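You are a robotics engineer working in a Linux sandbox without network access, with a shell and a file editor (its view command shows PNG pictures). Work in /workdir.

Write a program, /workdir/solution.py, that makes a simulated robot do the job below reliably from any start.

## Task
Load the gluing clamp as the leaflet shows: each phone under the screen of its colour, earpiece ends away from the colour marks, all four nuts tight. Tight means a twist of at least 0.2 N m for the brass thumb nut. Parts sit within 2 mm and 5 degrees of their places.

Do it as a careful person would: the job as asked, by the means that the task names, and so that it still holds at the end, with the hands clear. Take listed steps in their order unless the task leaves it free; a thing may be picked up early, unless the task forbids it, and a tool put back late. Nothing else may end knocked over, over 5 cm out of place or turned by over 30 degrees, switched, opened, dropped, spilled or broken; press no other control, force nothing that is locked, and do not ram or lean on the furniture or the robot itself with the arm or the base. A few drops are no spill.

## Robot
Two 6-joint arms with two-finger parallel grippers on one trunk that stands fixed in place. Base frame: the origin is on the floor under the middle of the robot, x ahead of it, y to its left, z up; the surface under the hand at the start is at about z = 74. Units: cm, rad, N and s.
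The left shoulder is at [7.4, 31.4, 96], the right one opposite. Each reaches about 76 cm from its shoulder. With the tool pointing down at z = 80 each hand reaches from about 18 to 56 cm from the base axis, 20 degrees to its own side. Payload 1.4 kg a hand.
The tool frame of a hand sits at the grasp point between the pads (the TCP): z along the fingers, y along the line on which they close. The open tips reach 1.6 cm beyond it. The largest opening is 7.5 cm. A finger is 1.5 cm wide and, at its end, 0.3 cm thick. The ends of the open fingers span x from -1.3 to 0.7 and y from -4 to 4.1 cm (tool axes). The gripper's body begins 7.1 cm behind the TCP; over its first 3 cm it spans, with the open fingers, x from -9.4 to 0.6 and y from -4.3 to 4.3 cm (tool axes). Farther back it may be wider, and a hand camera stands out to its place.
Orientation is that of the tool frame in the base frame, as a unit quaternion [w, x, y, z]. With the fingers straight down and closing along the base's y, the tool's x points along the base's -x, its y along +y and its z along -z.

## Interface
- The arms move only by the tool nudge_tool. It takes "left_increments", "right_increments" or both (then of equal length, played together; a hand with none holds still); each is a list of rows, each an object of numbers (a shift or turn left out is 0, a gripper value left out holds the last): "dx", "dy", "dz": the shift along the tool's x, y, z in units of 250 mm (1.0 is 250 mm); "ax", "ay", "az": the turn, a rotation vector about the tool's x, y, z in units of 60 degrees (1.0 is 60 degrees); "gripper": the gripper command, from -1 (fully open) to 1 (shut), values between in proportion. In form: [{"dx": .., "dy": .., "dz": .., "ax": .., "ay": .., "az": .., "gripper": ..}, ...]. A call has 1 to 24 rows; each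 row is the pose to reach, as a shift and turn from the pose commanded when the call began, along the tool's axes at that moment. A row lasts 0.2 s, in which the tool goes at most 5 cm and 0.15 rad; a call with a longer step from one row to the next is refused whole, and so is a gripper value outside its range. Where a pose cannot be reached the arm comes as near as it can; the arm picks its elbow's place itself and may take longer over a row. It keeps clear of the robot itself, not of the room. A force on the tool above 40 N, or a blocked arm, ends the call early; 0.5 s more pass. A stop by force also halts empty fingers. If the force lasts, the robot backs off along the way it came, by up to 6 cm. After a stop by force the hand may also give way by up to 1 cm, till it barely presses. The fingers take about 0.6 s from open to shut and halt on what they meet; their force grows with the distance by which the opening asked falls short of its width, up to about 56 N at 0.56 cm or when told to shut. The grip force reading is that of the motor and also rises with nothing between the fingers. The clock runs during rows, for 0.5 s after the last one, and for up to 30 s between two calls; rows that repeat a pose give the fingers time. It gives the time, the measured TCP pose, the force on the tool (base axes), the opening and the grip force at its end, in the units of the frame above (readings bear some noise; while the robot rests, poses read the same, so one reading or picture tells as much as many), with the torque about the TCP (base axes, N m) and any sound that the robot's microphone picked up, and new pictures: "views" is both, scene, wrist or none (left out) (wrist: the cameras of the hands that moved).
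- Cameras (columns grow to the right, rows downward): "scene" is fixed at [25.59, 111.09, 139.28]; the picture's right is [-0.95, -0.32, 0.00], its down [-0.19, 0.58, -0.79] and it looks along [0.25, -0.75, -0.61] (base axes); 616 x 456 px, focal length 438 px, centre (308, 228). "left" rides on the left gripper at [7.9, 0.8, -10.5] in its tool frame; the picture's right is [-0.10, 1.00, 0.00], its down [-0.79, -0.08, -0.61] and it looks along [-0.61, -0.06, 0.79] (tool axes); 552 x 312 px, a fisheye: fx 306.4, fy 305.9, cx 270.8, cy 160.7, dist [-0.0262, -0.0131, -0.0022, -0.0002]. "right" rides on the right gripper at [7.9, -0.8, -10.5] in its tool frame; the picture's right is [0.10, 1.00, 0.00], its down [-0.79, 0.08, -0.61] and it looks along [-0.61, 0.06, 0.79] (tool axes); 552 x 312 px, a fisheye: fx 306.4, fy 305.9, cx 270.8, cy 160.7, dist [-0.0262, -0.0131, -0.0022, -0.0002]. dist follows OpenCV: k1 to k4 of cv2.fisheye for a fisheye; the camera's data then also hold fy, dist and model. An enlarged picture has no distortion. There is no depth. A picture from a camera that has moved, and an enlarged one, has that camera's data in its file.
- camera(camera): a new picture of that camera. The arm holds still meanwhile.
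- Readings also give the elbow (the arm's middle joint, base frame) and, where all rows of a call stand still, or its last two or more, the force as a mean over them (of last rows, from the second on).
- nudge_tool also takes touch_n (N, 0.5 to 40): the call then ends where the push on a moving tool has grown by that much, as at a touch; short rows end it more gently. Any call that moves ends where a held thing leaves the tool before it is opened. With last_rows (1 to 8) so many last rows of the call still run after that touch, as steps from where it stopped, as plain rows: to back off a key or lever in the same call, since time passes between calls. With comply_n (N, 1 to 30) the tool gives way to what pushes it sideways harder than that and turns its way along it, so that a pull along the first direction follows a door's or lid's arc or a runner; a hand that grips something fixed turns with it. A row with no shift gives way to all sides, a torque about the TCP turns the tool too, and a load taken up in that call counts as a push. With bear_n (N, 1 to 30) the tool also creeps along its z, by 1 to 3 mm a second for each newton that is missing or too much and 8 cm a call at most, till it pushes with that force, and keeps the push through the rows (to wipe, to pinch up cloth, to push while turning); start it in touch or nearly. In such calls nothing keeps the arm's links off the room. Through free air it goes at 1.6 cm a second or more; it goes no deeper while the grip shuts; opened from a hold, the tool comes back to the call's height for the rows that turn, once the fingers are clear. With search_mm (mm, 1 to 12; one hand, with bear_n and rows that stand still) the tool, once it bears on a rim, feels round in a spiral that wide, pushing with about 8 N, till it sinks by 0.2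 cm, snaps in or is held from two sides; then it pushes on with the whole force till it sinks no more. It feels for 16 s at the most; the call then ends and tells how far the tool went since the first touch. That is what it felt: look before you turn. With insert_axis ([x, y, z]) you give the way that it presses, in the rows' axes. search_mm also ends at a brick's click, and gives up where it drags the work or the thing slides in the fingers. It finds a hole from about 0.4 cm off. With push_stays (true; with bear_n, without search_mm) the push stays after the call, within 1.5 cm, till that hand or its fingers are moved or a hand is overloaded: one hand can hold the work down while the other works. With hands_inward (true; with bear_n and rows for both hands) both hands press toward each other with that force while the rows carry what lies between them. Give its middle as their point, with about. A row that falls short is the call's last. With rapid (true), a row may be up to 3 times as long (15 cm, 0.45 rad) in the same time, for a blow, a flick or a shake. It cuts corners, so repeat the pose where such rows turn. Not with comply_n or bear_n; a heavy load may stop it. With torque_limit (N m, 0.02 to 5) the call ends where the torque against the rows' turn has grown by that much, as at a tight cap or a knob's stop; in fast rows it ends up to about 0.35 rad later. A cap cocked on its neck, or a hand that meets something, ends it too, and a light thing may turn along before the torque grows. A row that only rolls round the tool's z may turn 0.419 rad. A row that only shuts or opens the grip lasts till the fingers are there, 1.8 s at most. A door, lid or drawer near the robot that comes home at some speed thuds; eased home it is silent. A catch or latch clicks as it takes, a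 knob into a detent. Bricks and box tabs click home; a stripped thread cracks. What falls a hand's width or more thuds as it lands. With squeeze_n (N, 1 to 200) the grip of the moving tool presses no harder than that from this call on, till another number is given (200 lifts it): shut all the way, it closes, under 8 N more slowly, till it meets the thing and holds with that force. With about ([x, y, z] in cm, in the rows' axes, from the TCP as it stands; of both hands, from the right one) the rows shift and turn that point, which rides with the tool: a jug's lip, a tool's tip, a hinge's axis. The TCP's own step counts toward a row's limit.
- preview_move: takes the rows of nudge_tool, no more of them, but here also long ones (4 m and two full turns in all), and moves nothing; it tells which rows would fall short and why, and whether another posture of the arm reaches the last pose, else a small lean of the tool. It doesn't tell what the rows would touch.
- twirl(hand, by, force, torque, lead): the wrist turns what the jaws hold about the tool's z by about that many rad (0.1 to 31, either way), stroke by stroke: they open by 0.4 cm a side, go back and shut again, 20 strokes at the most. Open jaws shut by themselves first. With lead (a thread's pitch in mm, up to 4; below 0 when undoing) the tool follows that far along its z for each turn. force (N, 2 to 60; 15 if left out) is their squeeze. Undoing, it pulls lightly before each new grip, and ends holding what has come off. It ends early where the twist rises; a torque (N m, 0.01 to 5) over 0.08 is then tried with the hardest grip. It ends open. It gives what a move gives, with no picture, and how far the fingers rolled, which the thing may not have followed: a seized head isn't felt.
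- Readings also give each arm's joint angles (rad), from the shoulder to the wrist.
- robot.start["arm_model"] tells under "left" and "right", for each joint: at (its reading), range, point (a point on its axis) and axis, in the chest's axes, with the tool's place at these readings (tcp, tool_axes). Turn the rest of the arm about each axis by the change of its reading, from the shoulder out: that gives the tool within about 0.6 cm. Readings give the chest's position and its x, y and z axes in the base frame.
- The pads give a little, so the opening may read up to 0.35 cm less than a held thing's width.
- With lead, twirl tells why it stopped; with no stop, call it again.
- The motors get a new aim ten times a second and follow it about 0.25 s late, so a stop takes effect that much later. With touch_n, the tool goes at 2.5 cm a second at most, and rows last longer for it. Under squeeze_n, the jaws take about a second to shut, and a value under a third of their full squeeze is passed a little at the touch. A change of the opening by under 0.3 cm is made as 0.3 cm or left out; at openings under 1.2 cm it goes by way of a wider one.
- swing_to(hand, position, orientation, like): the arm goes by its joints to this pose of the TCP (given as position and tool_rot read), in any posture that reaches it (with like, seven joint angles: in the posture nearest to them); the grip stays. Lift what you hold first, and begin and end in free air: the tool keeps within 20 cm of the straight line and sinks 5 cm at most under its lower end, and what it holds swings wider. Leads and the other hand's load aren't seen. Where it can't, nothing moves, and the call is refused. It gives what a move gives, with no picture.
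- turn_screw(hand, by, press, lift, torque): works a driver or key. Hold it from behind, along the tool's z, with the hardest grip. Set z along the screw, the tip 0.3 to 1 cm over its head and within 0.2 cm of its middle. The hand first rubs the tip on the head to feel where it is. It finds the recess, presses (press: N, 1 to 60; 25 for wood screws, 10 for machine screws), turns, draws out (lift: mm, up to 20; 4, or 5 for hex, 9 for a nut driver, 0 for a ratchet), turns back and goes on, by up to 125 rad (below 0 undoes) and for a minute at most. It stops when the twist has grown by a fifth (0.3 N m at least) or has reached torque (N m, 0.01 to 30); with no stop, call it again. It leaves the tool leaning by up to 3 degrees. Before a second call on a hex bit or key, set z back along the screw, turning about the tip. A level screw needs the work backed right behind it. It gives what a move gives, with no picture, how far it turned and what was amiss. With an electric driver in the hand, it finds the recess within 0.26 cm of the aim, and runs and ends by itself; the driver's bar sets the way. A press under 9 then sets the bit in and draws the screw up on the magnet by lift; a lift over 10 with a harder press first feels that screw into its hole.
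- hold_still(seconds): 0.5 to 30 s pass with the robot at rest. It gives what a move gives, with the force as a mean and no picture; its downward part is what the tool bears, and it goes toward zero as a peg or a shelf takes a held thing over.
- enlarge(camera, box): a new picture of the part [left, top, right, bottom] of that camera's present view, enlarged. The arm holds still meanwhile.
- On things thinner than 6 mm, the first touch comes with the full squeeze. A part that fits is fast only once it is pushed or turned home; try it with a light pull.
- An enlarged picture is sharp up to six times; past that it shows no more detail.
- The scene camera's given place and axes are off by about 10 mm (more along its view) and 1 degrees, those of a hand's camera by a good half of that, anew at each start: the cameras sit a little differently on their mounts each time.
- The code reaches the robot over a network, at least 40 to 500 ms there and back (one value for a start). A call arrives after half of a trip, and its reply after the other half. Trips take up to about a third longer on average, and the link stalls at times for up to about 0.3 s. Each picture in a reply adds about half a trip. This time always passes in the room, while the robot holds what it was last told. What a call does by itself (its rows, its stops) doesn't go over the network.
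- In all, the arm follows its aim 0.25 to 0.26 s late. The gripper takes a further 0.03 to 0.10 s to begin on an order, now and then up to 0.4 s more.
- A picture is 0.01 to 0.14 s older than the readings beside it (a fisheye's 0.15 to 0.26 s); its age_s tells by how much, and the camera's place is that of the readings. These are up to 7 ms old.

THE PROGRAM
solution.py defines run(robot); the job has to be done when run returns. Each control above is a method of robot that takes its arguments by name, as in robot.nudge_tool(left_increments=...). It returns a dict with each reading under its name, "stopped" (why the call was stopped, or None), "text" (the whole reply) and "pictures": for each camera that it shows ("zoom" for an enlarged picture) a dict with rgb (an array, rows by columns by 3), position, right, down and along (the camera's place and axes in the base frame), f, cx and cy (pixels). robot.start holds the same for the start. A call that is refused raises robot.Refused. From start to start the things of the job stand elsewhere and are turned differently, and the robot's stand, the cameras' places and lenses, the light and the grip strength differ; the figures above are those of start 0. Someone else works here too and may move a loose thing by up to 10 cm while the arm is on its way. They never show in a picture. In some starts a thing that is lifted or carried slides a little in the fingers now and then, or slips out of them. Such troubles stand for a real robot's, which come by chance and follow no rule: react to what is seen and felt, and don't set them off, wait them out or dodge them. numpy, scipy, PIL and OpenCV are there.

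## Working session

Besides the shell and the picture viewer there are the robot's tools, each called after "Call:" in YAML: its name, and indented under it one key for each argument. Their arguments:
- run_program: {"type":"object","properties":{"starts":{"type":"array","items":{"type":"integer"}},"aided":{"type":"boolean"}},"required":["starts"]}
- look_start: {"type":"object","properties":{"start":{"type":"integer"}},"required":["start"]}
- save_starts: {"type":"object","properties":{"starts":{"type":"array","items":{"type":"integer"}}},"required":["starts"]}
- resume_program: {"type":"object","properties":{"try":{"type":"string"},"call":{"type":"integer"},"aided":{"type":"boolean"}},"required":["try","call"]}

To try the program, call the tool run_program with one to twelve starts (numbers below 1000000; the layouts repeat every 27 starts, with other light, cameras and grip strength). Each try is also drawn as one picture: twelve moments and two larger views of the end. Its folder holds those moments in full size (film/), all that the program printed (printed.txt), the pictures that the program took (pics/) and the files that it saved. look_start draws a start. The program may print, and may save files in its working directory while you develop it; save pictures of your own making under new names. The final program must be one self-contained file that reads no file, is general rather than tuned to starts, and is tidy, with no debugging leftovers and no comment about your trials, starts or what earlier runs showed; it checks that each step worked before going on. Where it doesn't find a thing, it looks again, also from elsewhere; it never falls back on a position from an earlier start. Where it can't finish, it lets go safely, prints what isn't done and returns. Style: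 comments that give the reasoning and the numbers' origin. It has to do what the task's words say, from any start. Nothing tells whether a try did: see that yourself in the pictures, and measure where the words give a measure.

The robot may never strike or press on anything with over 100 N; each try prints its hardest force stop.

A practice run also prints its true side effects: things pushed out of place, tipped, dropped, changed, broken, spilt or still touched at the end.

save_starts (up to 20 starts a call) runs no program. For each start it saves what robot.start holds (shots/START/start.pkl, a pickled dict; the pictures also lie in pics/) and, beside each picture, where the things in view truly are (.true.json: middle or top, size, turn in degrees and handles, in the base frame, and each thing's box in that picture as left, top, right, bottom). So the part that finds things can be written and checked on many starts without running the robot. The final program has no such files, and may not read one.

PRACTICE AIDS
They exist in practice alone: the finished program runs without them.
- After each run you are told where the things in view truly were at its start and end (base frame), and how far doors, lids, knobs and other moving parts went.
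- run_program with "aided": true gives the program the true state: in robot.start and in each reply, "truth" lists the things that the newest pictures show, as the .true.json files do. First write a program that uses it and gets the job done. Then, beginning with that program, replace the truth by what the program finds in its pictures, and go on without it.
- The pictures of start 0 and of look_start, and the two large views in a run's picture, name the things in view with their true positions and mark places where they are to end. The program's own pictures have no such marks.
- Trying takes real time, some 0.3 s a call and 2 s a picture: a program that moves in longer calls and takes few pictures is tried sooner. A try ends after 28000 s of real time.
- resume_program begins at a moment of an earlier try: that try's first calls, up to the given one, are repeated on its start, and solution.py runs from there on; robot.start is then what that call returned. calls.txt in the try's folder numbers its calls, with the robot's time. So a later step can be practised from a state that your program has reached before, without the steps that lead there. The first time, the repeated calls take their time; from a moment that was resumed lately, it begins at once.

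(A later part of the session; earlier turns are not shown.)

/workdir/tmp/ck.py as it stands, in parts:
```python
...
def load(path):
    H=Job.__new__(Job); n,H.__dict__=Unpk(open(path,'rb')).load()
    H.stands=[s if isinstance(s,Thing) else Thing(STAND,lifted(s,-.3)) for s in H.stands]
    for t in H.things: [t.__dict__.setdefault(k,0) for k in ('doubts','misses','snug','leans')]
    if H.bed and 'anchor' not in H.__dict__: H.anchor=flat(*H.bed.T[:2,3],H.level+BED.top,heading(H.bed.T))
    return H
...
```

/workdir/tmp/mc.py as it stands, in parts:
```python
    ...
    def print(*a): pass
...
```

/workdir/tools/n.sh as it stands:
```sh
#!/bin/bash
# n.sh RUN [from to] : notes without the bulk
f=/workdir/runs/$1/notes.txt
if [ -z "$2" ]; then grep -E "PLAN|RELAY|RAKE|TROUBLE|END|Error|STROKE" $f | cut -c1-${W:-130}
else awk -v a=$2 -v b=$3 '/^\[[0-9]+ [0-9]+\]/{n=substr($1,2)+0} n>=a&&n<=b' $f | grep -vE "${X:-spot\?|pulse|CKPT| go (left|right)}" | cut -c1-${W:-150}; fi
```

```bash
cd /workdir; python3 tools/ov.py 031_start41 4 0.9 492 497 505 509 511 518 523 527 534 544 552 577 >/dev/null; cat > tmp/calls.py <<'E'
import pickle,sys,numpy as np
L=pickle.load(open(f'/workdir/runs/{sys.argv[1]}/log.pkl','rb'))
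for i in range(int(sys.argv[2]),int(sys.argv[3])+1):
    n,k,r,_=L[i]; s=next((x[:-11] for x in k if x.endswith('_increments')),None)
    if s: print(i,s[0],len(k[s+'_increments']),'g%.2f'%k[s+'_increments'][-1]['gripper'] if 'gripper' in k[s+'_increments'][-1] else '     ','t%.1f'%r.get('time_s',0),r.get(s+'_position'),r.get(s+'_opening'),r.get(s+'_ft_force'),(r.get('stopped') or '')[:50])
    else: print(i,n)
E
python3 tmp/calls.py 031_start41 494 506
```

```text
494 l 3       t894.2 [41.08, -7.49, 79.09] 6.96 [-1.0, 1.4, 0.4] 
495 l 13       t897.5 [41.05, -7.31, 78.42] 6.96 [-1.0, -1.5, 1.1] 
496 l 6       t899.5 [40.69, -7.0, 77.19] 6.96 [-3.8, 2.5, 0.9] 
497 enlarge
498 l 1       t900.8 [40.82, -7.19, 77.45] 6.96 [-3.9, 3.3, 0.2] 
499 l 1 g1.00 t905.9 [40.99, -7.19, 77.81] 0.0 [0.0, 0.5, 0.0] 
500 l 1 g0.68 t907.0 [40.95, -7.22, 77.81] 1.2 [-0.1, 0.8, 0.4] 
501 l 12       t910.1 [41.01, -7.05, 86.42] 1.2 [-4.0, 4.3, -0.7] 
502 l 13 g-1.00 t913.4 [53.24, 15.88, 85.98] 7.45 [-4.8, 0.3, 0.0] 
503 camera
504 l 17 g-0.87 t917.9 [40.93, -6.88, 81.29] 6.95 [-0.4, -0.5, 1.8] 
505 camera
506 l 24       t924.2 [27.43, 45.95, 94.67] 6.95 [-1.5, -2.7, -0.7] 
```

View /workdir/tmp/a.png

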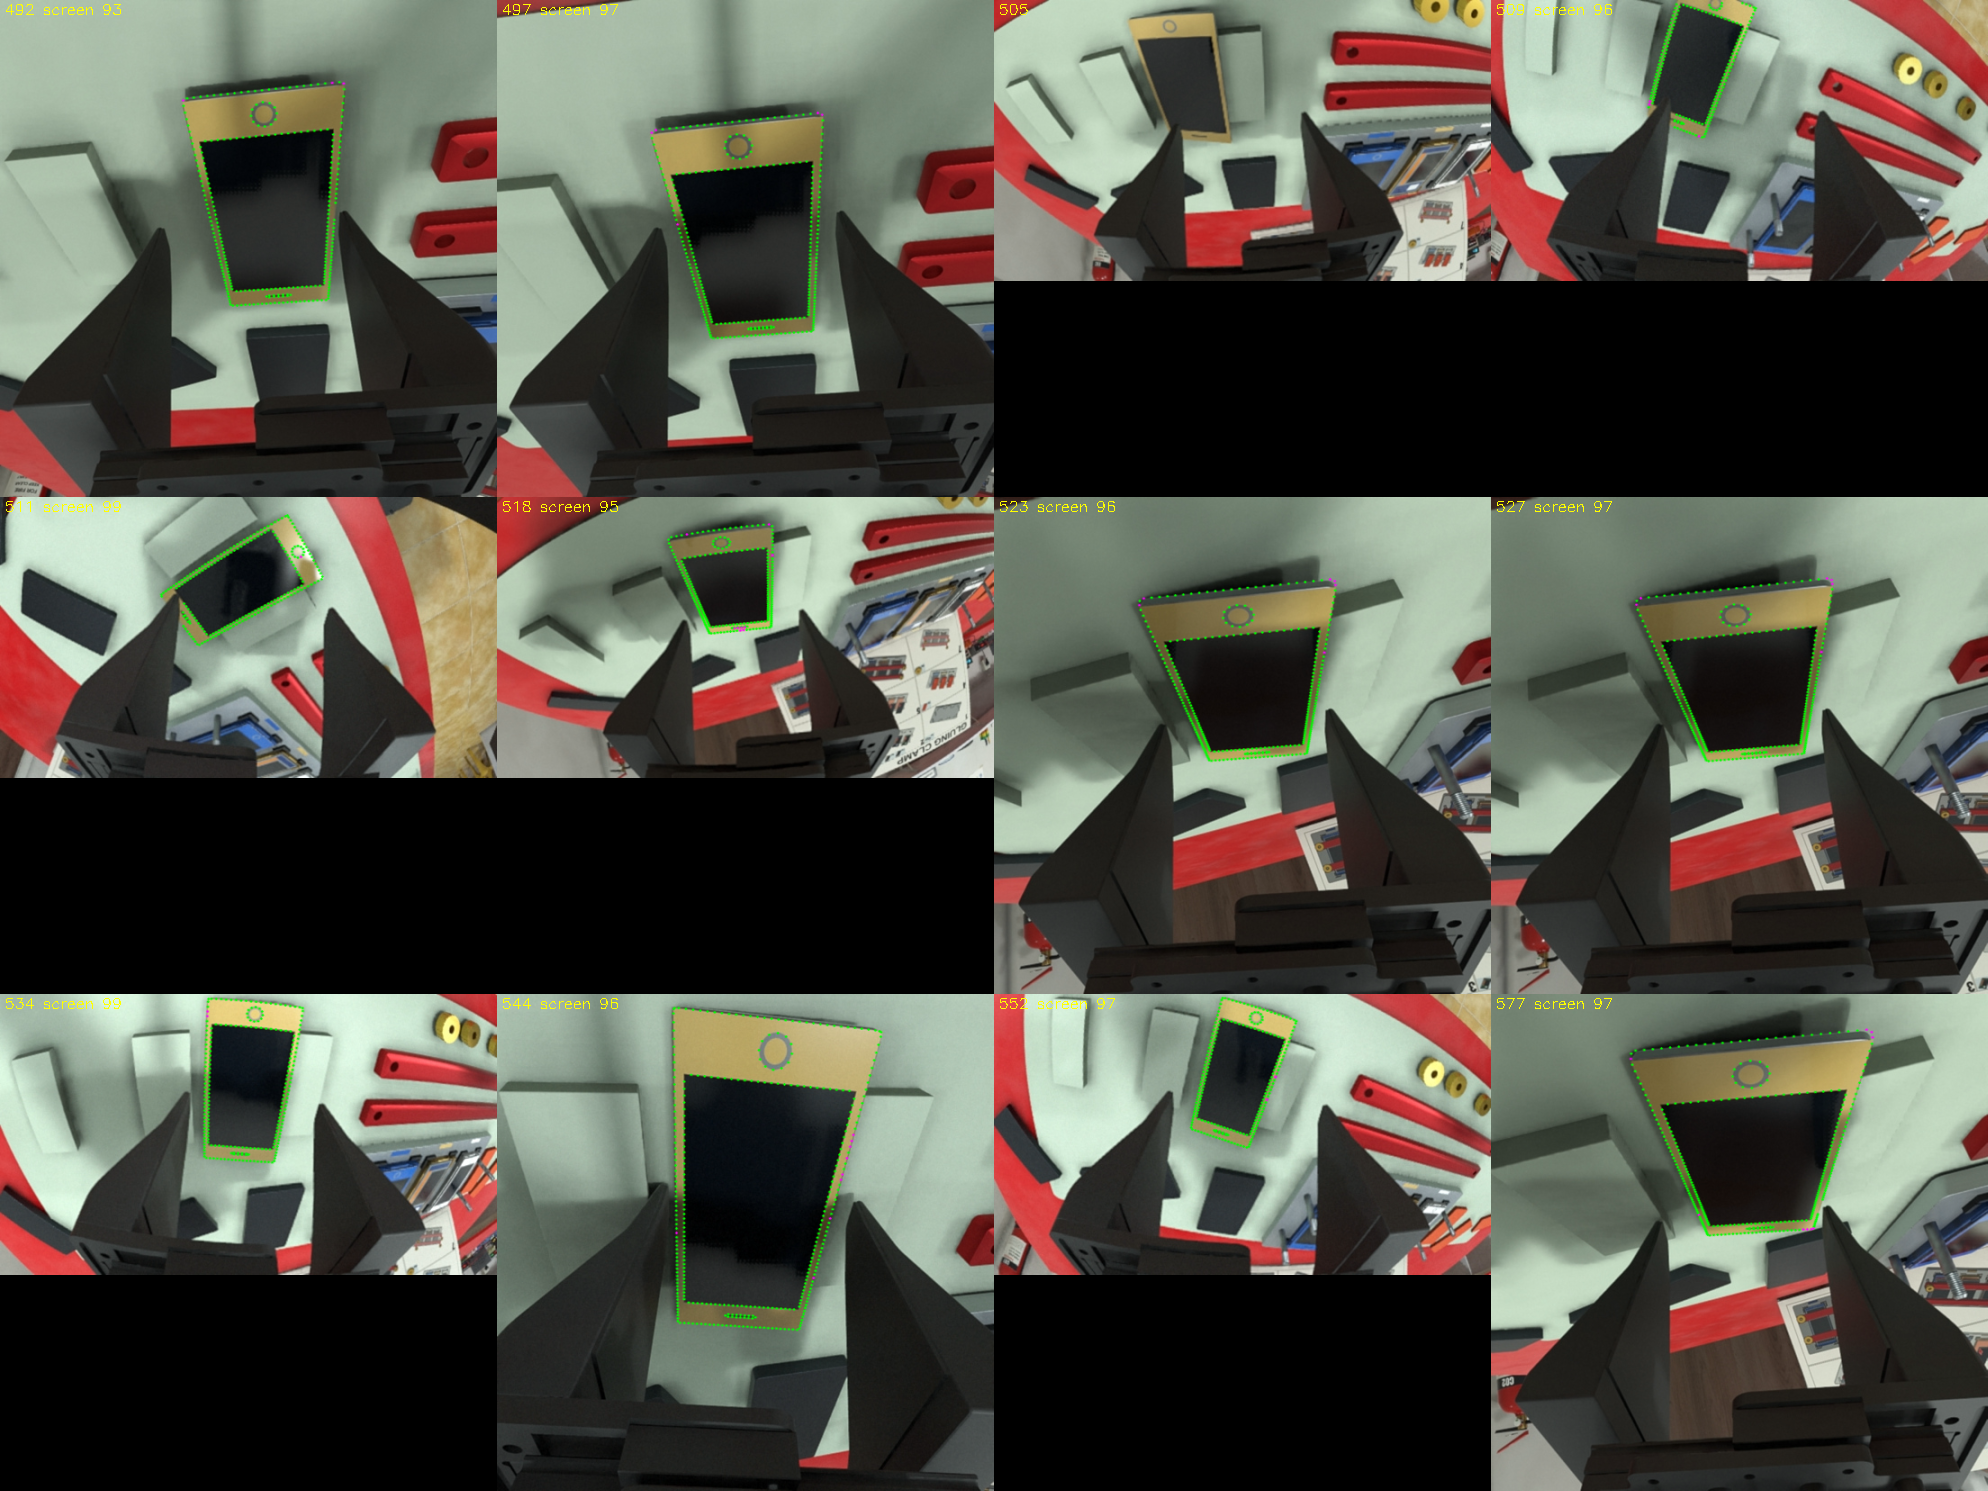

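```bash
cd /workdir; grep -E " hop " runs/031_start41/notes.txt | awk 'NR%3==0' | cut -c1-190 | head -48
```

```text
[98 253] hop [-0.21 -0.31 -0.55  0.53 -0.10 -0.02] [0.24 0.14 0.36] [-0.03 -0.36 -0.01 -0.21  0.06  0.07] [0.40 1.53 0.86 0.84 0.68 0.82]
[120 288] hop [-0.16 -0.30  0.88 -0.10  0.08 -0.13] [-0.23  0.24 -0.11] [-0.01 -0.94 -0.40 -0.20 -0.01 -0.03] [0.40 1.39 0.69 0.82 0.70 0.84]
[147 326] hop [-0.06  0.24  0.81 -0.81 -0.29 -0.02] [-0.12  0.00 -0.55] [-0.09 -0.78 -1.18  0.24  0.09 -0.05] [0.42 1.43 0.66 0.71 0.68 0.85]
[156 343] hop [-0.02 -0.11 -0.59 -0.14 -0.04 -0.14] [ 0.36 -0.08  0.34] [ 0.03 -0.50 -0.98  0.12  0.11  0.07] [0.39 1.50 0.73 0.74 0.67 0.82]
[172 368] hop [-0.24  0.53 -1.60  0.90 -0.06 -0.15] [0.24 0.15 0.23] [-0.02 -0.51 -1.09  0.05 -0.01 -0.00] [0.40 1.50 0.76 0.76 0.70 0.84]
[181 386] hop [ 0.03 -1.33  1.33 -0.70  0.22  0.23] [ 0.09 -0.00  0.56] [-0.13 -0.28 -1.50  0.62 -0.09 -0.14] [0.43 1.56 0.66 0.62 0.72 0.87]
[193 408] hop [ 0.03  1.03 -0.85  0.96 -0.04  0.15] [-0.32  0.04 -0.50] [-0.05 -0.50 -1.10  0.25  0.08 -0.01] [0.41 1.50 0.76 0.71 0.68 0.84]
[214 440] hop [-0.18 -1.09  1.39 -0.87 -0.07 -0.17] [0.10 0.13 0.33] [ 0.02 -0.55 -1.34  0.38  0.12  0.12] [0.39 1.49 0.70 0.68 0.67 0.81]
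[224 458] hop [0.08 0.65 0.08 0.43 0.07 0.35] [-0.42  0.04 -0.57] [ 0.01 -0.83 -1.38  0.22  0.01 -0.02] [0.39 1.42 0.69 0.72 0.70 0.84]
[230 472] hop [ 0.09 -0.29 -0.54  0.08  0.06  0.14] [ 0.28 -0.16  0.47] [-0.04 -0.47 -1.23  0.35  0.03 -0.01] [0.41 1.51 0.73 0.68 0.69 0.84]
[242 493] hop [-0.03  0.60 -1.08  1.04 -0.04 -0.05] [-0.10  0.05 -0.03] [ 0.01 -0.36 -1.10  0.20  0.10  0.09] [0.39 1.53 0.76 0.72 0.68 0.81]
[256 516] hop [-0.11 -0.54 -0.53  0.22 -0.20 -0.15] [ 0.32 -0.04  0.68] [-0.02 -0.63 -0.83 -0.12  0.12  0.04] [0.40 1.47 0.83 0.80 0.67 0.83]
[268 537] hop [-0.04  0.56 -0.06  0.30 -0.03  0.15] [-0.25  0.09 -0.44] [-0.14 -0.66 -0.92 -0.04  0.05 -0.10] [0.43 1.46 0.81 0.78 0.69 0.86]
[285 563] hop [-0.13  0.43  0.34  0.75  0.03  0.08] [-0.55  0.28 -0.48] [-0.07 -0.73 -1.14 -0.10  0.01 -0.09] [0.41 1.44 0.75 0.80 0.70 0.86]
[310 608] hop [-0.19  0.12 -0.25  0.17 -0.06 -0.12] [0.04 0.13 0.01] [-0.11 -0.15 -0.33 -0.11  0.01 -0.01] [0.42 1.54 0.81 0.85 0.70 0.84]
[345 662] hop [-0.02 -0.26 -0.22 -0.23  0.09 -0.07] [0.23 0.21 0.32] [-0.14 -0.43 -0.56  0.26  0.09 -0.06] [0.43 1.50 0.72 0.80 0.68 0.85]
[404 752] hop [ 0.11 -0.28  0.28 -0.25  0.19  0.25] [ 0.04 -0.07  0.11] [-0.14 -0.48 -0.13  0.17 -0.13 -0.12] [0.43 1.40 0.93 1.04 0.73 0.87]
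[452 823] hop [ 0.07 -0.04  0.23 -0.07  0.06 -0.06] [-0.10  0.01 -0.07] [-0.15 -0.61 -0.18 -0.20 -0.13  0.03] [0.43 1.37 0.94 0.99 0.73 0.83]
[491 891] hop [ 0.12 -0.46  0.20 -0.32 -0.04  0.13] [ 0.04 -0.22  0.30] [-0.21 -0.29 -0.35  0.17 -0.11 -0.03] [0.44 1.41 0.97 0.98 0.73 0.84]
[535 994] hop [-0.03 -0.05  0.58 -0.49 -0.03 -0.07] [-0.14 -0.05 -0.18] [ 0.02 -0.30 -0.55  0.27 -0.03 -0.04] [0.41 1.60 0.93 0.71 0.71 0.86]
[568 1051] hop [-0.11  0.44 -0.74  0.29 -0.24  0.31] [ 0.10 -0.09 -0.09] [ 0.16 -1.20  0.50 -0.36  0.53 -0.38] [0.36 1.12 1.26 1.11 0.57 0.93]
[611 1130] hop [-0.13 -0.01  0.18 -0.38 -0.04  0.16] [ 0.12  0.00 -0.07] [ 0.10 -1.19  0.41 -0.12  0.59 -0.38] [0.39 1.10 1.27 1.07 0.55 0.93]
[657 1221] hop [-0.04  0.22  0.06  0.35 -0.11 -0.25] [-0.23 -0.09 -0.20] [-0.00 -0.34 -0.33 -0.19  0.04  0.01] [0.40 1.59 0.84 0.78 0.69 0.83]
[684 1272] hop [ 0.17  3.71 -6.79  3.20  0.17  0.35] [ 0.31 -0.63 -0.29] [-0.04 -1.20  0.50 -1.00  0.75 -0.91] [0.56 0.93 1.59 1.12 0.51 1.06]
[699 1314] hop [-0.28 -0.77  1.27 -0.66  0.13 -0.08] [0.16 0.27 0.12] [ 0.13 -0.02 -0.70  0.13  0.02 -0.12] [0.52 1.23 1.32 0.84 0.69 0.87]
```

```bash
cd /workdir; X="spot|pulse|CKPT| go |hop|held|bed " W=130 tools/n.sh 031_start41 104 300 | head -70
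```

```text
[105 261] gripped 5.87 16.20 [-0.03  0.09  0.01  0.00  0.01  0.00]
[107 263] carry at 78.26 78.26
[110 270] miss [-0.27  0.09  1.82  0.32  0.47  0.05]
[116 281] miss [ 0.24 -0.07  0.81 -0.02 -0.71 -0.18]
[125 294] miss [ 0.43  0.07  1.14 -0.17 -1.24  0.18]
[130 300] miss [ 0.54 -0.05  1.44 -0.49 -1.43  0.15]
[131 302] lower 1.44 3.72 [-0.38  0.16 -1.40  0.01  0.03 -0.00] [-2.9, 1.4, 1.0]
[132 302] miss [ 0.13  0.04  0.12 -0.07 -0.56  0.13]
[134 304] miss [ 0.13  0.04  0.11 -0.10 -0.60  0.13]
[135 305] eased [ 0.03 -0.03  0.06]
[144 318] miss [ 0.50 -0.37  1.63  0.23 -2.01 -0.34]
[150 331] miss [ 0.63 -0.23  1.82 -0.37 -1.85  0.09]
[159 346] miss [ 0.71 -0.03  1.69  0.04 -1.88 -0.06]
[160 348] lower 1.69 4.15 [-0.56  0.13 -1.60  0.01  0.03 -0.00] [-7.3, 2.3, 0.9]
[161 348] miss [ 0.20  0.07  0.22  0.52 -0.47 -0.06]
[162 350] eased [0.07 0.01 0.08]
[171 365] miss [ 0.56 -0.41  1.69  0.18 -1.99 -0.09]
[180 382] miss [ 0.28 -0.06  0.37  0.26 -1.03  0.03]
[189 400] miss [ 0.96 -0.17  1.82 -1.32  1.38  0.13]
[190 403] lower 1.82 4.43 [-0.17  0.11 -1.51  0.01  0.02  0.00] [-5.6, 1.8, 1.4]
[191 403] miss [ 0.76 -0.12  0.42 -0.73 -0.22  0.15]
[192 405] eased [-0.07  0.00 -0.09]
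[201 420] miss [ 0.47 -0.15  1.06  0.01 -2.39  0.06]
[208 430] miss [ 0.26 -0.23  0.89 -0.29 -0.90 -0.22]
[210 432] miss [ 0.32 -0.08  0.88  0.04 -1.00 -0.18]
[211 435] lower 0.88 3.06 [ 0.13 -0.04 -0.73  0.00  0.00 -0.00] [-2.3, 0.5, -0.5]
[212 435] miss [ 0.51 -0.11  0.29  0.02 -1.06 -0.20]
[213 437] eased [0.02 0.00 0.03]
[222 453] miss [ 0.61 -0.05  1.47 -0.44 -2.47 -0.09]
[229 468] miss [ 0.15 -0.17  0.62 -0.35  1.69 -0.27]
[238 485] miss [ 0.72 -0.20  1.28 -0.39 -1.71  0.10]
[239 487] lower 1.28 3.80 [-0.37  0.11 -1.11  0.01  0.02 -0.00] [-6.0, 1.9, 1.8]
[240 487] miss [ 0.37 -0.06  0.27 -0.09 -1.26 -0.04]
[241 489] eased [ 0.04 -0.05  0.08]
[250 504] miss [ 0.49 -0.24  1.07  0.44 -1.43  0.12]
[252 506] miss [ 0.39 -0.17  0.97  0.62 -1.25  0.14]
[261 523] miss [ 0.89 -0.42  2.05 -0.45 -2.65  0.09]
[262 526] lower 2.05 4.63 [-0.53  0.13 -1.73  0.01  0.03 -0.00] [1.2, -0.1, 3.2]
[263 526] miss [ 0.35 -0.22  0.34  0.14 -0.37 -0.06]
[264 527] eased [0.01 0.02 0.05]
[273 542] miss [ 0.59 -0.24  1.33 -0.41 -1.38  0.16]
[279 551] miss [ 0.47 -0.02  1.05  0.13 -1.18 -0.07]
[288 568] miss [ 0.86 -0.43  2.09 -0.51 -2.62 -0.21]
[289 570] lower 2.09 4.67 [-0.39  0.23 -1.84  0.01  0.03 -0.00] [-7.4, 1.5, 1.7]
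[290 570] miss [ 0.45 -0.21  0.33  0.11 -0.74 -0.43]
[291 572] eased [ 0.03 -0.05  0.06]
[291 572] TROUBLE the gold phone does not land in its place
[292 574] carry at 82.10 82.10
[297 585] lower 1.48 4.25 [-0.73 -0.12 -1.27 -0.01  0.04  0.00] [-2.4, -1.0, 4.5]
[300 587] set down [ 0.21 -0.07  0.07 -0.01 -0.11  0.13]
```

```bash
cd /workdir && ls && wc -l src/*.py && cat src/50_arm.py
```

```text
__pycache__
dev
pics
runs
shots
solution.py
src
src_bak_024
src_bak_027
src_bak_028
src_bak_029
src_bak_030
src_bak_031
start0
tmp
tools
   158 src/10_geom.py
   229 src/20_shapes.py
   255 src/30_vision.py
    60 src/40_kin.py
   356 src/50_arm.py
   406 src/60_bench.py
   498 src/70_hands.py
   186 src/80_nuts.py
   336 src/90_job.py
  2484 total


class Trouble(Exception):
    """A step did not work out."""


class Short(Trouble):
    """The arm did not quite get to a row's pose."""


def tool_axes(yaw, tilt=0.0, lean=0.0):
    """Fingers down, the camera looking along `yaw`; `tilt` swings the tips that way, `lean` to its left."""
    return turn(z=yaw) @ turn(y=-tilt) @ turn(x=lean) @ turn(y=np.pi)


class Arm:
    """Commands an arm in joint space, since its friction and its errors are those of the joints."""

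    # Measured friction, in degrees of command: a joint rests within BAND of BIAS, trails by that much
    # as it slides, and begins to move under a pulse of one row of KICK. All are corrected in use.
    BIAS = np.array([0, -0.2, -0.5, 0, 0, 0]) * DEG
    BAND = np.array([0.4, 1.55, 1.1, 0.7, 0.7, 0.8]) * DEG
    KICK = np.array([1.2, 3.2, 1.6, 1.2, 1.25, 1.3]) * DEG
    # The joints' turns in a hop: they raise the tool by 2.5 cm, and cancel each other sideways.
    HOP = np.array([1.2, -2.0, -2.0, 2.6, 2.6, 2.4]) * DEG
    SHOULDER = np.eye(6)[1]
    STIFFNESS = np.repeat((8000, 600), 3)  # N cm a rad, from the forces read as the command leads a blocked arm

    def __init__(self, robot, side):
        self.robot, self.side, self.chain = robot, side, Chain(robot.start, side)
        self.bias, self.band, self.kick = self.BIAS, self.BAND, np.array([self.KICK] * 2)
        self.errors, self.aim, self.mat = np.zeros(15), None, None
        self.take(robot.start)
        # The mount as the robot takes it to be, and as measured against the fingers.
        self.mount = self.given_mount = inv(self.T) @ camera_pose(robot.start['pictures'][side])

    def take(self, reply):
        """The readings of the angles are good to 0.0006 rad; those of the position, to 0.01 cm, refine them."""
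        self.reply, self.opening = reply, reply[self.side + '_opening']
        q, (w, x, y, z) = self.chain.angles(reply[self.side + '_joint angles']), reply[self.side + '_tool_rot']
        read = pose(reply[self.side + '_position'], Rotation.from_quat((x, y, z, w)).as_matrix())
        weights = np.repeat((0.0006 / 0.01, 1), 3)
        J, miss = self.chain.jacobian(q) * weights[:, None], gap(self.chain.forward(q), read) * weights
        self.q = q + np.linalg.solve(J.T @ J + np.eye(6), J.T @ miss)

    # The readings' errors: an offset at each joint, sag at the three pitch joints that grows with
    # the hand's distance from them, and a small turn and shift of the hand.
    def bend(self, q, errors):
        out = self.chain.pivots(q).imag
        return errors[:6] + np.r_[0, errors[6:9] * (out[3] - out[:3]) / 30, 0, 0]

    def true(self, q, errors=None):
        errors = self.errors if errors is None else errors
        return self.chain.forward(q + self.bend(q, errors)) @ pose(errors[12:], rot(errors[9:12]))

    def solve(self, T):
        q = self.chain.inverse(T @ inv(pose(self.errors[12:], rot(self.errors[9:12]))))
        return q - self.bend(q - self.errors[:6], self.errors)

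    @property
    def T(self):
        return self.true(self.q)

    def slack(self, q, bend=0.3):
        """How far the joints are from their ends, less room to command past the friction, in rad.

        The elbow keeps a bend; 0.3 rad of it costs only 0.6 cm of reach.
        """
        straight = -np.angle(self.chain.links[1] / self.chain.links[0])
        return min((q - self.chain.low).min() - 0.04, (self.chain.high - q).min() - 0.04, q[2] - straight - bend)

    def headroom(self, T, opening=7.5):
        """How far the hand is from where the robot's own body stops it or blocks its view.

        As preview_move shows, balls on the fingers, camera and wrist keep off the trunk's beam and the arm's column.
        """
        read = self.chain.forward(self.solve(T))
        fingers = [(x, side * (opening / 2 + y), z, radius) for side in (-1, 1)
                   for x, y, z, radius in ((-7.5, 0.45, -5.4, 3.8), (-1, 0.95, -3.2, 3.3))]
        balls = np.array([(8.2, 0, -11.7, 3.6), (*-self.chain.hand, 5.8)] + fingers)
        centres, tip = apply(read, balls[:, :3]), apply(read, TIP)
        beam = norm(np.maximum(np.abs(centres) - (14.8, 42, 83.9), 0))
        column = norm((centres - self.chain.base)[:, :2]) - 7
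        # Where the line of sight to the fingertips passes the beam's top.
        x, y, _ = tip + (centres[0] - tip) * ramp(85, tip[2], max(centres[0, 2], tip[2] + 0.1))
        return min((np.minimum(beam, column) - balls[:, 3]).min() - 0.6, max(x - 18.5, abs(y) - 46))

    def reaches(self, T, bend=0.3):
        return self.slack(self.solve(T), bend) > 0 and self.headroom(T) > 0

    def within_reach(self, T, bend=0.3):
        """The pose, shifted toward the arm's base or away from it as far as it has to be."""
        inward = unit((self.chain.base - T[:3, 3]) * (1, 1, 0))
        shifted = (shift(*d * inward) @ T for d in sorted(np.arange(-10, 30, 0.5), key=abs))
        return next((near for near in shifted if self.reaches(near, bend)), T)

    def polar(self, azimuth, radius, z, yaw=0, tilt=0):
        """A pose about the arm's base; angles are in degrees, toward the robot's middle."""
        inward = -np.sign(self.chain.base[1]) * DEG
        return (pose(self.chain.base) @ turn(z=inward * azimuth) @ shift(radius, 0, z)
                @ tool_axes(inward * yaw, tilt * DEG))

    def bearing(self, point):
        x, y = (point - self.chain.base)[:2]
        return np.arctan2(y, x)

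    def view(self, point, distance, yaw, tilt=0.0):
        """A pose that shows the point in the free part of the picture, 0.2 rad above the fingertips."""
        return pose(point) @ tool_axes(yaw, tilt) @ pose(-apply(self.mount, distance * unit(np.array([0, -0.2, 1]))))

    def sync(self):
        """Rows count from the commanded pose, which is unknown after a stop; this sets it anew."""
        T = self.chain.forward(self.q)
        self.aim, (x, y, z, w) = self.q, Rotation.from_matrix(T[:3, :3]).as_quat()
        with suppress(self.robot.Refused):
            self.take(self.robot.swing_to(hand=self.side, position=T[:3, 3].tolist(), orientation=[w, x, y, z]))

    def row(self, aim):
        step = inv(self.chain.forward(self.aim)) @ self.chain.forward(aim)
        values = np.r_[step[:3, 3] / 25, rotvec(step[:3, :3]) / (60 * DEG)].tolist()
        return dict(zip(('dx', 'dy', 'dz', 'ax', 'ay', 'az'), values))

    def play(self, aims, opening=None, **options):
        """One row for each set of joint angles, or more where a step would be too long."""
        if self.aim is None:
            self.sync()
        steps = [self.aim]
        for aim in np.clip(aims, self.chain.low + 0.005, self.chain.high - 0.005):
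            d = gap(self.chain.forward(steps[-1]), self.chain.forward(aim))
            steps += list(np.linspace(steps[-1], aim, int(max(norm(d[:3]) / 4.5, norm(d[3:]) / 0.14)) + 2)[1:])
        jaws = {} if opening is None else {'gripper': float(np.clip(1 - opening / 3.75, -1, 1))}
        for first in range(1, len(steps), 24):
            part = steps[first:first + 24]
            rows = [{**self.row(aim), **jaws} for aim in part]
            try:
                self.take(self.robot.nudge_tool(**{self.side + '_increments': rows}, **options))
            except self.robot.Refused as refusal:
                self.aim = None
                raise Trouble(f'the {self.side} arm refused a move: {refusal}')
            fault = self.reply['stopped'] or [text for key, text in self.reply.items() if 'out of reach' in key]
            self.aim = None if fault else part[-1]
            if fault:
                raise (Trouble if self.reply['stopped'] else Short)(f'the {self.side} arm stopped: {fault}')

    def path(self, a, b, speed):
        """Rows from a to b: the TCP goes straight, eased at both ends, and turns as the joints would."""
        A, B = self.true(a), self.true(b)
        swing = np.abs(b - a)
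        n = int(1.5 * max(norm(B[:3, 3] - A[:3, 3]) / speed, norm(swing[[0, 4, 5]]) / 0.14,
                          abs((b - a)[1:4].sum()) / 0.14)) + 2
        rows = []
        for t in (1 - np.cos(np.pi * np.arange(1, n) / n)) / 2:
            T = self.true(a + t * (b - a))
            q = self.solve(pose(A[:3, 3] + t * (B - A)[:3, 3], T[:3, :3]))
            rows.append(q if self.slack(q) > -0.1 else a + t * (b - a))
        return rows + [b]

    def friction(self, q):
        """The shoulder's grows with its load, and so with the reach; BAND holds at 42 cm."""
        radius = norm((self.chain.forward(q)[:3, 3] - self.chain.base)[:2])
        return self.band * (1, max(radius, 30) / 42, 1, 1, 1, 1)

    def learn(self, miss, sense, gain):
        """Corrects by what turns in these senses fell short. Loads change often, the friction hardly."""
        miss = gain * np.abs(sense) * miss.clip(-0.8 * DEG, 0.8 * DEG)
        self.bias = np.clip(self.bias + miss, self.BIAS - DEG, self.BIAS + DEG)
        self.band = np.clip(self.band + 0.25 * sense * miss, 0.6 * self.BAND, 1.6 * self.BAND)

    @property
    def rest(self):
        """The command under which no joint creeps, and the arm neither presses nor springs when a load goes."""
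        return self.q + self.bias

    def lead(self, rows):
        """Adds the friction to each joint in the sense in which it last turned; also gives the last senses."""
        aims, mark, sense = [], self.q, np.zeros(6)
        for q in rows:
            turned = np.abs(q - mark) > 0.1 * DEG
            sense, mark = np.where(turned, np.sign(q - mark), sense), np.where(turned, q, mark)
            aims.append(q + self.bias + sense * self.friction(q))
        return aims, sense

    def strain(self, q, force):
        """How far the command has to lead the joints for the fingertips to exert the force."""
        lever = self.chain.axes(q) @ TIP
        return self.chain.jacobian(q).T @ np.r_[force, np.cross(lever, force)] / self.STIFFNESS

    def joints_for(self, goal):
        q = self.solve(goal)
        if self.slack(q) < -0.12:
            raise Trouble(f'the {self.side} arm does not reach {goal[:3, 3].round(1)}')
        return q

    def rows_through(self, goals, speed):
        rows = [self.q]
        for goal in goals:
            rows += self.path(rows[-1], self.joints_for(goal), speed)
        return rows[1:]

    def follow(self, rows, **options):
        """Runs through the joint angles and comes to rest."""
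        track = np.array([self.q, *rows])
        aims, sense = self.lead(rows)
        self.play(aims + aims[-1:] * 2, **options)
        # Only a joint that ends on a long turn in one sense shows how it trails.
        self.learn(track[-1] - self.q, sense * (sense * (track[-1] - track[-4:][0]) > 2 * DEG), 0.25)

    def go(self, *goals, speed=4.0, **options):
        """Moves through the poses at up to `speed` cm a row."""
        rows = self.rows_through(goals, speed)
        try:
            self.follow(rows, **options)
        except Short:
            # A row on the way that fell short of the robot's own body does no harm if the goal is reached.
            self.follow(self.rows_through(goals[-1:], speed), **options)
        note('go', self.side, rows[-1], 'miss', (self.q - rows[-1]) / DEG, gap(goals[-1], self.T)[:3])  # dev

    def hop(self, q):
        """Rises, first by the shoulder alone so as to drag nothing, and comes down onto the joint angles.

        Every joint ends on a turn in a known sense, which repeats to about 0.07 cm.
        """
        away, friction = np.sign(self.HOP), self.friction(q)
        # Near the robot's own body, the top of the hop may be cut short.
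        with suppress(Short):
            self.play([self.rest - self.SHOULDER * (friction + 2 * DEG)] * 2
                      + [q + self.bias - away * friction + share * (self.HOP + 2 * away * friction)
                         for share in (1, 1, 1, 0.83, 0.67, 0.5, 0.33, 0.17, 0, 0, 0)])
        self.learn(q - self.q, -away, 0.5)
        note('hop', (self.q - q) / DEG, gap(self.true(q), self.T)[:3], self.bias / DEG, self.band / DEG)  # dev

    def pulse(self, turns):
        """Turns joints by less than their friction: a pulse moves one by about half its excess."""
        before, sense = self.q, np.sign(turns)
        which = (sense > 0).astype(int), range(6)
        self.play([self.rest + sense * self.kick[which] + turns / 0.55, self.rest, self.rest])
        short = sense * (turns - (self.q - before))
        stuck = sense * (self.q - before) < 0.04 * DEG
        self.kick[which] += np.where(stuck & (sense != 0), 0.12 * DEG, np.clip(0.6 * short, -0.15 * DEG, 0.1 * DEG))
        self.kick = self.kick.clip(0.6 * self.KICK, 1.5 * self.KICK)
        note('pulse', turns / DEG, (self.q - before) / DEG)  # dev

    def turns_to(self, held, goal):
        """Turns of the shoulder and the wrist that give a frame on the tool the goal's place and heading."""
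        T, joints, turns = self.T @ held, [1, 3, 4, 5], np.zeros(6)
        J = np.array([gap(T, self.true(self.q + d) @ held) for d in 1e-4 * np.eye(6)[joints]]).T / 1e-4
        turns[joints] = np.linalg.solve(J[[0, 1, 2, 5]], gap(T, goal)[[0, 1, 2, 5]])
        return turns

    def line_up(self, held, goal, height, within):
        """Sets the arm so that the shoulder alone will lower a frame on the tool onto the goal.

        Hops bring it near, and pulses of the wrist `within` so many cm. Tells whether it had to move.
        """
        over, hops, moves = self.joints_for(goal @ inv(held)) - self.shoulder_turn(height), 0, 0
        while moves < 8:
            turns = self.turns_to(held, goal)
            askew = norm(gap(goal, self.true(self.q + turns) @ held)[3:]) > 0.025 or abs(turns[3:]).max() > 2 * DEG
            # The levers, in cm, by which the wrist's joints move the ends of a part.
            turns *= np.abs(turns) * (0, 0, 0, 30, 24, 12) > within
            if hops < 3 and (askew or not -0.45 < (self.T @ held - goal)[2, 3] - height < 0.7):
                hops += 1
                self.hop(over)
            elif turns.any():
                self.pulse(turns.clip(-3 * DEG, 3 * DEG))
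            else:
                break
            moves += 1
        return moves > 0

    def shoulder_turn(self, depth):
        return self.SHOULDER * 0.01 * depth / (self.T - self.true(self.q + 0.01 * self.SHOULDER))[2, 3]

    def lower(self, depth):
        """Sinks by the shoulder alone, a little past the depth: the soft arm then presses with 1 to 3 N."""
        # From rest, the shoulder needs 0.8 degrees more than its friction to set off.
        push = self.SHOULDER * (np.maximum(self.shoulder_turn(depth) + 0.3 * DEG, 0.9 * DEG) + self.friction(self.q))
        before = self.T  # dev
        self.play(self.rest + np.outer((0.5, 0.7, 0.85, 1, 1, 1), push))
        note('lower', depth, push[1] / DEG, gap(before, self.T), self.reply[self.side + '_ft_force'])  # dev

    def lower_further(self, depth):
        """While its command still leads, the shoulder follows in steps as small as 0.3 degrees."""
        self.play([self.aim + self.shoulder_turn(depth)] * 2)

    def wiggle(self, size):
        """Works the tool that many cm to and fro in a star, under the standing push, so that a hole finds its stud.

        The swivel and the wrist's pitch do it, on levers of about 48 and 22 cm: they have little friction.
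        """
        middle, joints, aims = self.aim, np.eye(6)[[0, 3]], []
        for way, share in (((1, 0), 1), ((0, 1), 1), ((1, 1), 0.8), ((1, -1), 0.8), ((1, 1), 0.2)):
            swing = way * (self.band[[0, 3]] + share * size / np.array([48, 22])) @ joints
            aims += [middle + swing] * 2 + [middle - swing] * 2
        before = self.T  # dev
        # At full stretch a swing may fall short.
        with suppress(Short):
            self.play(aims + [middle] * 2)
        note('wiggle', size, gap(before, self.T) * [1, 1, 1, 57, 57, 57])  # dev

    def drag(self, way):
        """Pulls a heavy thing along. The arm is soft, so each joint is commanded ahead by all that it has lagged."""
        start, lead, length = self.T, np.zeros(6), norm(way)
        for _ in range(30):
            done = (self.T - start)[:3, 3] @ unit(way)
            if done > length - 0.25 or np.abs(lead).max() > 0.45:
                break
            q = self.solve(shift(*unit(way) * min(done + 0.8, length)) @ start)
            with suppress(Short):
                self.play([q + self.bias + lead] * 3)
            lead += 0.9 * (q - self.q)
            note('drag', done, lead / DEG, gap(start, self.T) * [1, 1, 1, 57, 57, 57], self.reply[self.side + '_ft_force'])  # dev
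        with suppress(Short):
            self.play([self.rest + share * lead for share in (0.6, 0.3, 0, 0)])

    def relax(self):
        self.play([self.rest])

    def ease(self):
        """Takes back half the shoulder's lead, which keeps it from sinking; all of it would let the elbow slip."""
        self.play(self.aim + np.outer((0.25, 0.5), self.SHOULDER * (self.rest - self.aim)))

    def grip(self, opening, squeeze=200):
        # An arm that is held back by what it grips counts as falling short.
        with suppress(Short):
            self.play([self.rest if self.aim is None else self.aim], opening, squeeze_n=squeeze)

    def look(self, box=None):
        if box is None:
            reply, name = self.robot.camera(camera=self.side), self.side
        else:
            reply, name = self.robot.enlarge(camera=self.side, box=[int(v) for v in box]), 'zoom'
        picture = Picture(reply['pictures'][name])
        picture.arm, picture.q, picture.opening = self, self.q, self.opening
        picture.n = LOG and LOG.n  # dev
        return self.locate(picture)

    def settle_in(self, pictures):
        """Takes the white balance from the mat, and the camera's place from the fingers in its view."""
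        self.mat, fingers = mat_colour(pictures), make_fingers(self.opening)
        for picture in pictures:
            picture.T, picture.hand = self.given_mount, []
        # The camera's given place is off by about 0.6 cm along each axis; the search covers four times that.
        trust, shifts = (0.5, 0.5, 0.008, 0.008), prism(grid(-2.2, 2.2, -2.2, 2.2, 0.55), -0.9, 0.9)
        found = max((fit(pictures, fingers, pose(p), 0.4, trust) for p in shifts), key=lambda s: s.share)
        found = max((found, fit(pictures, fingers, pose(found.T[:3, 3]), 0.2, trust)), key=lambda s: s.share)
        note('fingers', self.side, found.share, gap(np.eye(4), found.T))  # dev
        if found.share > 0.5:
            self.mount = inv(found.T) @ self.given_mount

    def locate(self, picture):
        """Gives a picture its camera's pose by the errors as now known."""
        T = self.true(picture.q)
        picture.T, picture.mat = T @ self.mount, self.mat
        picture.hand = [(body, T) for body in finger_bodies(picture.opening)]
        return picture
```

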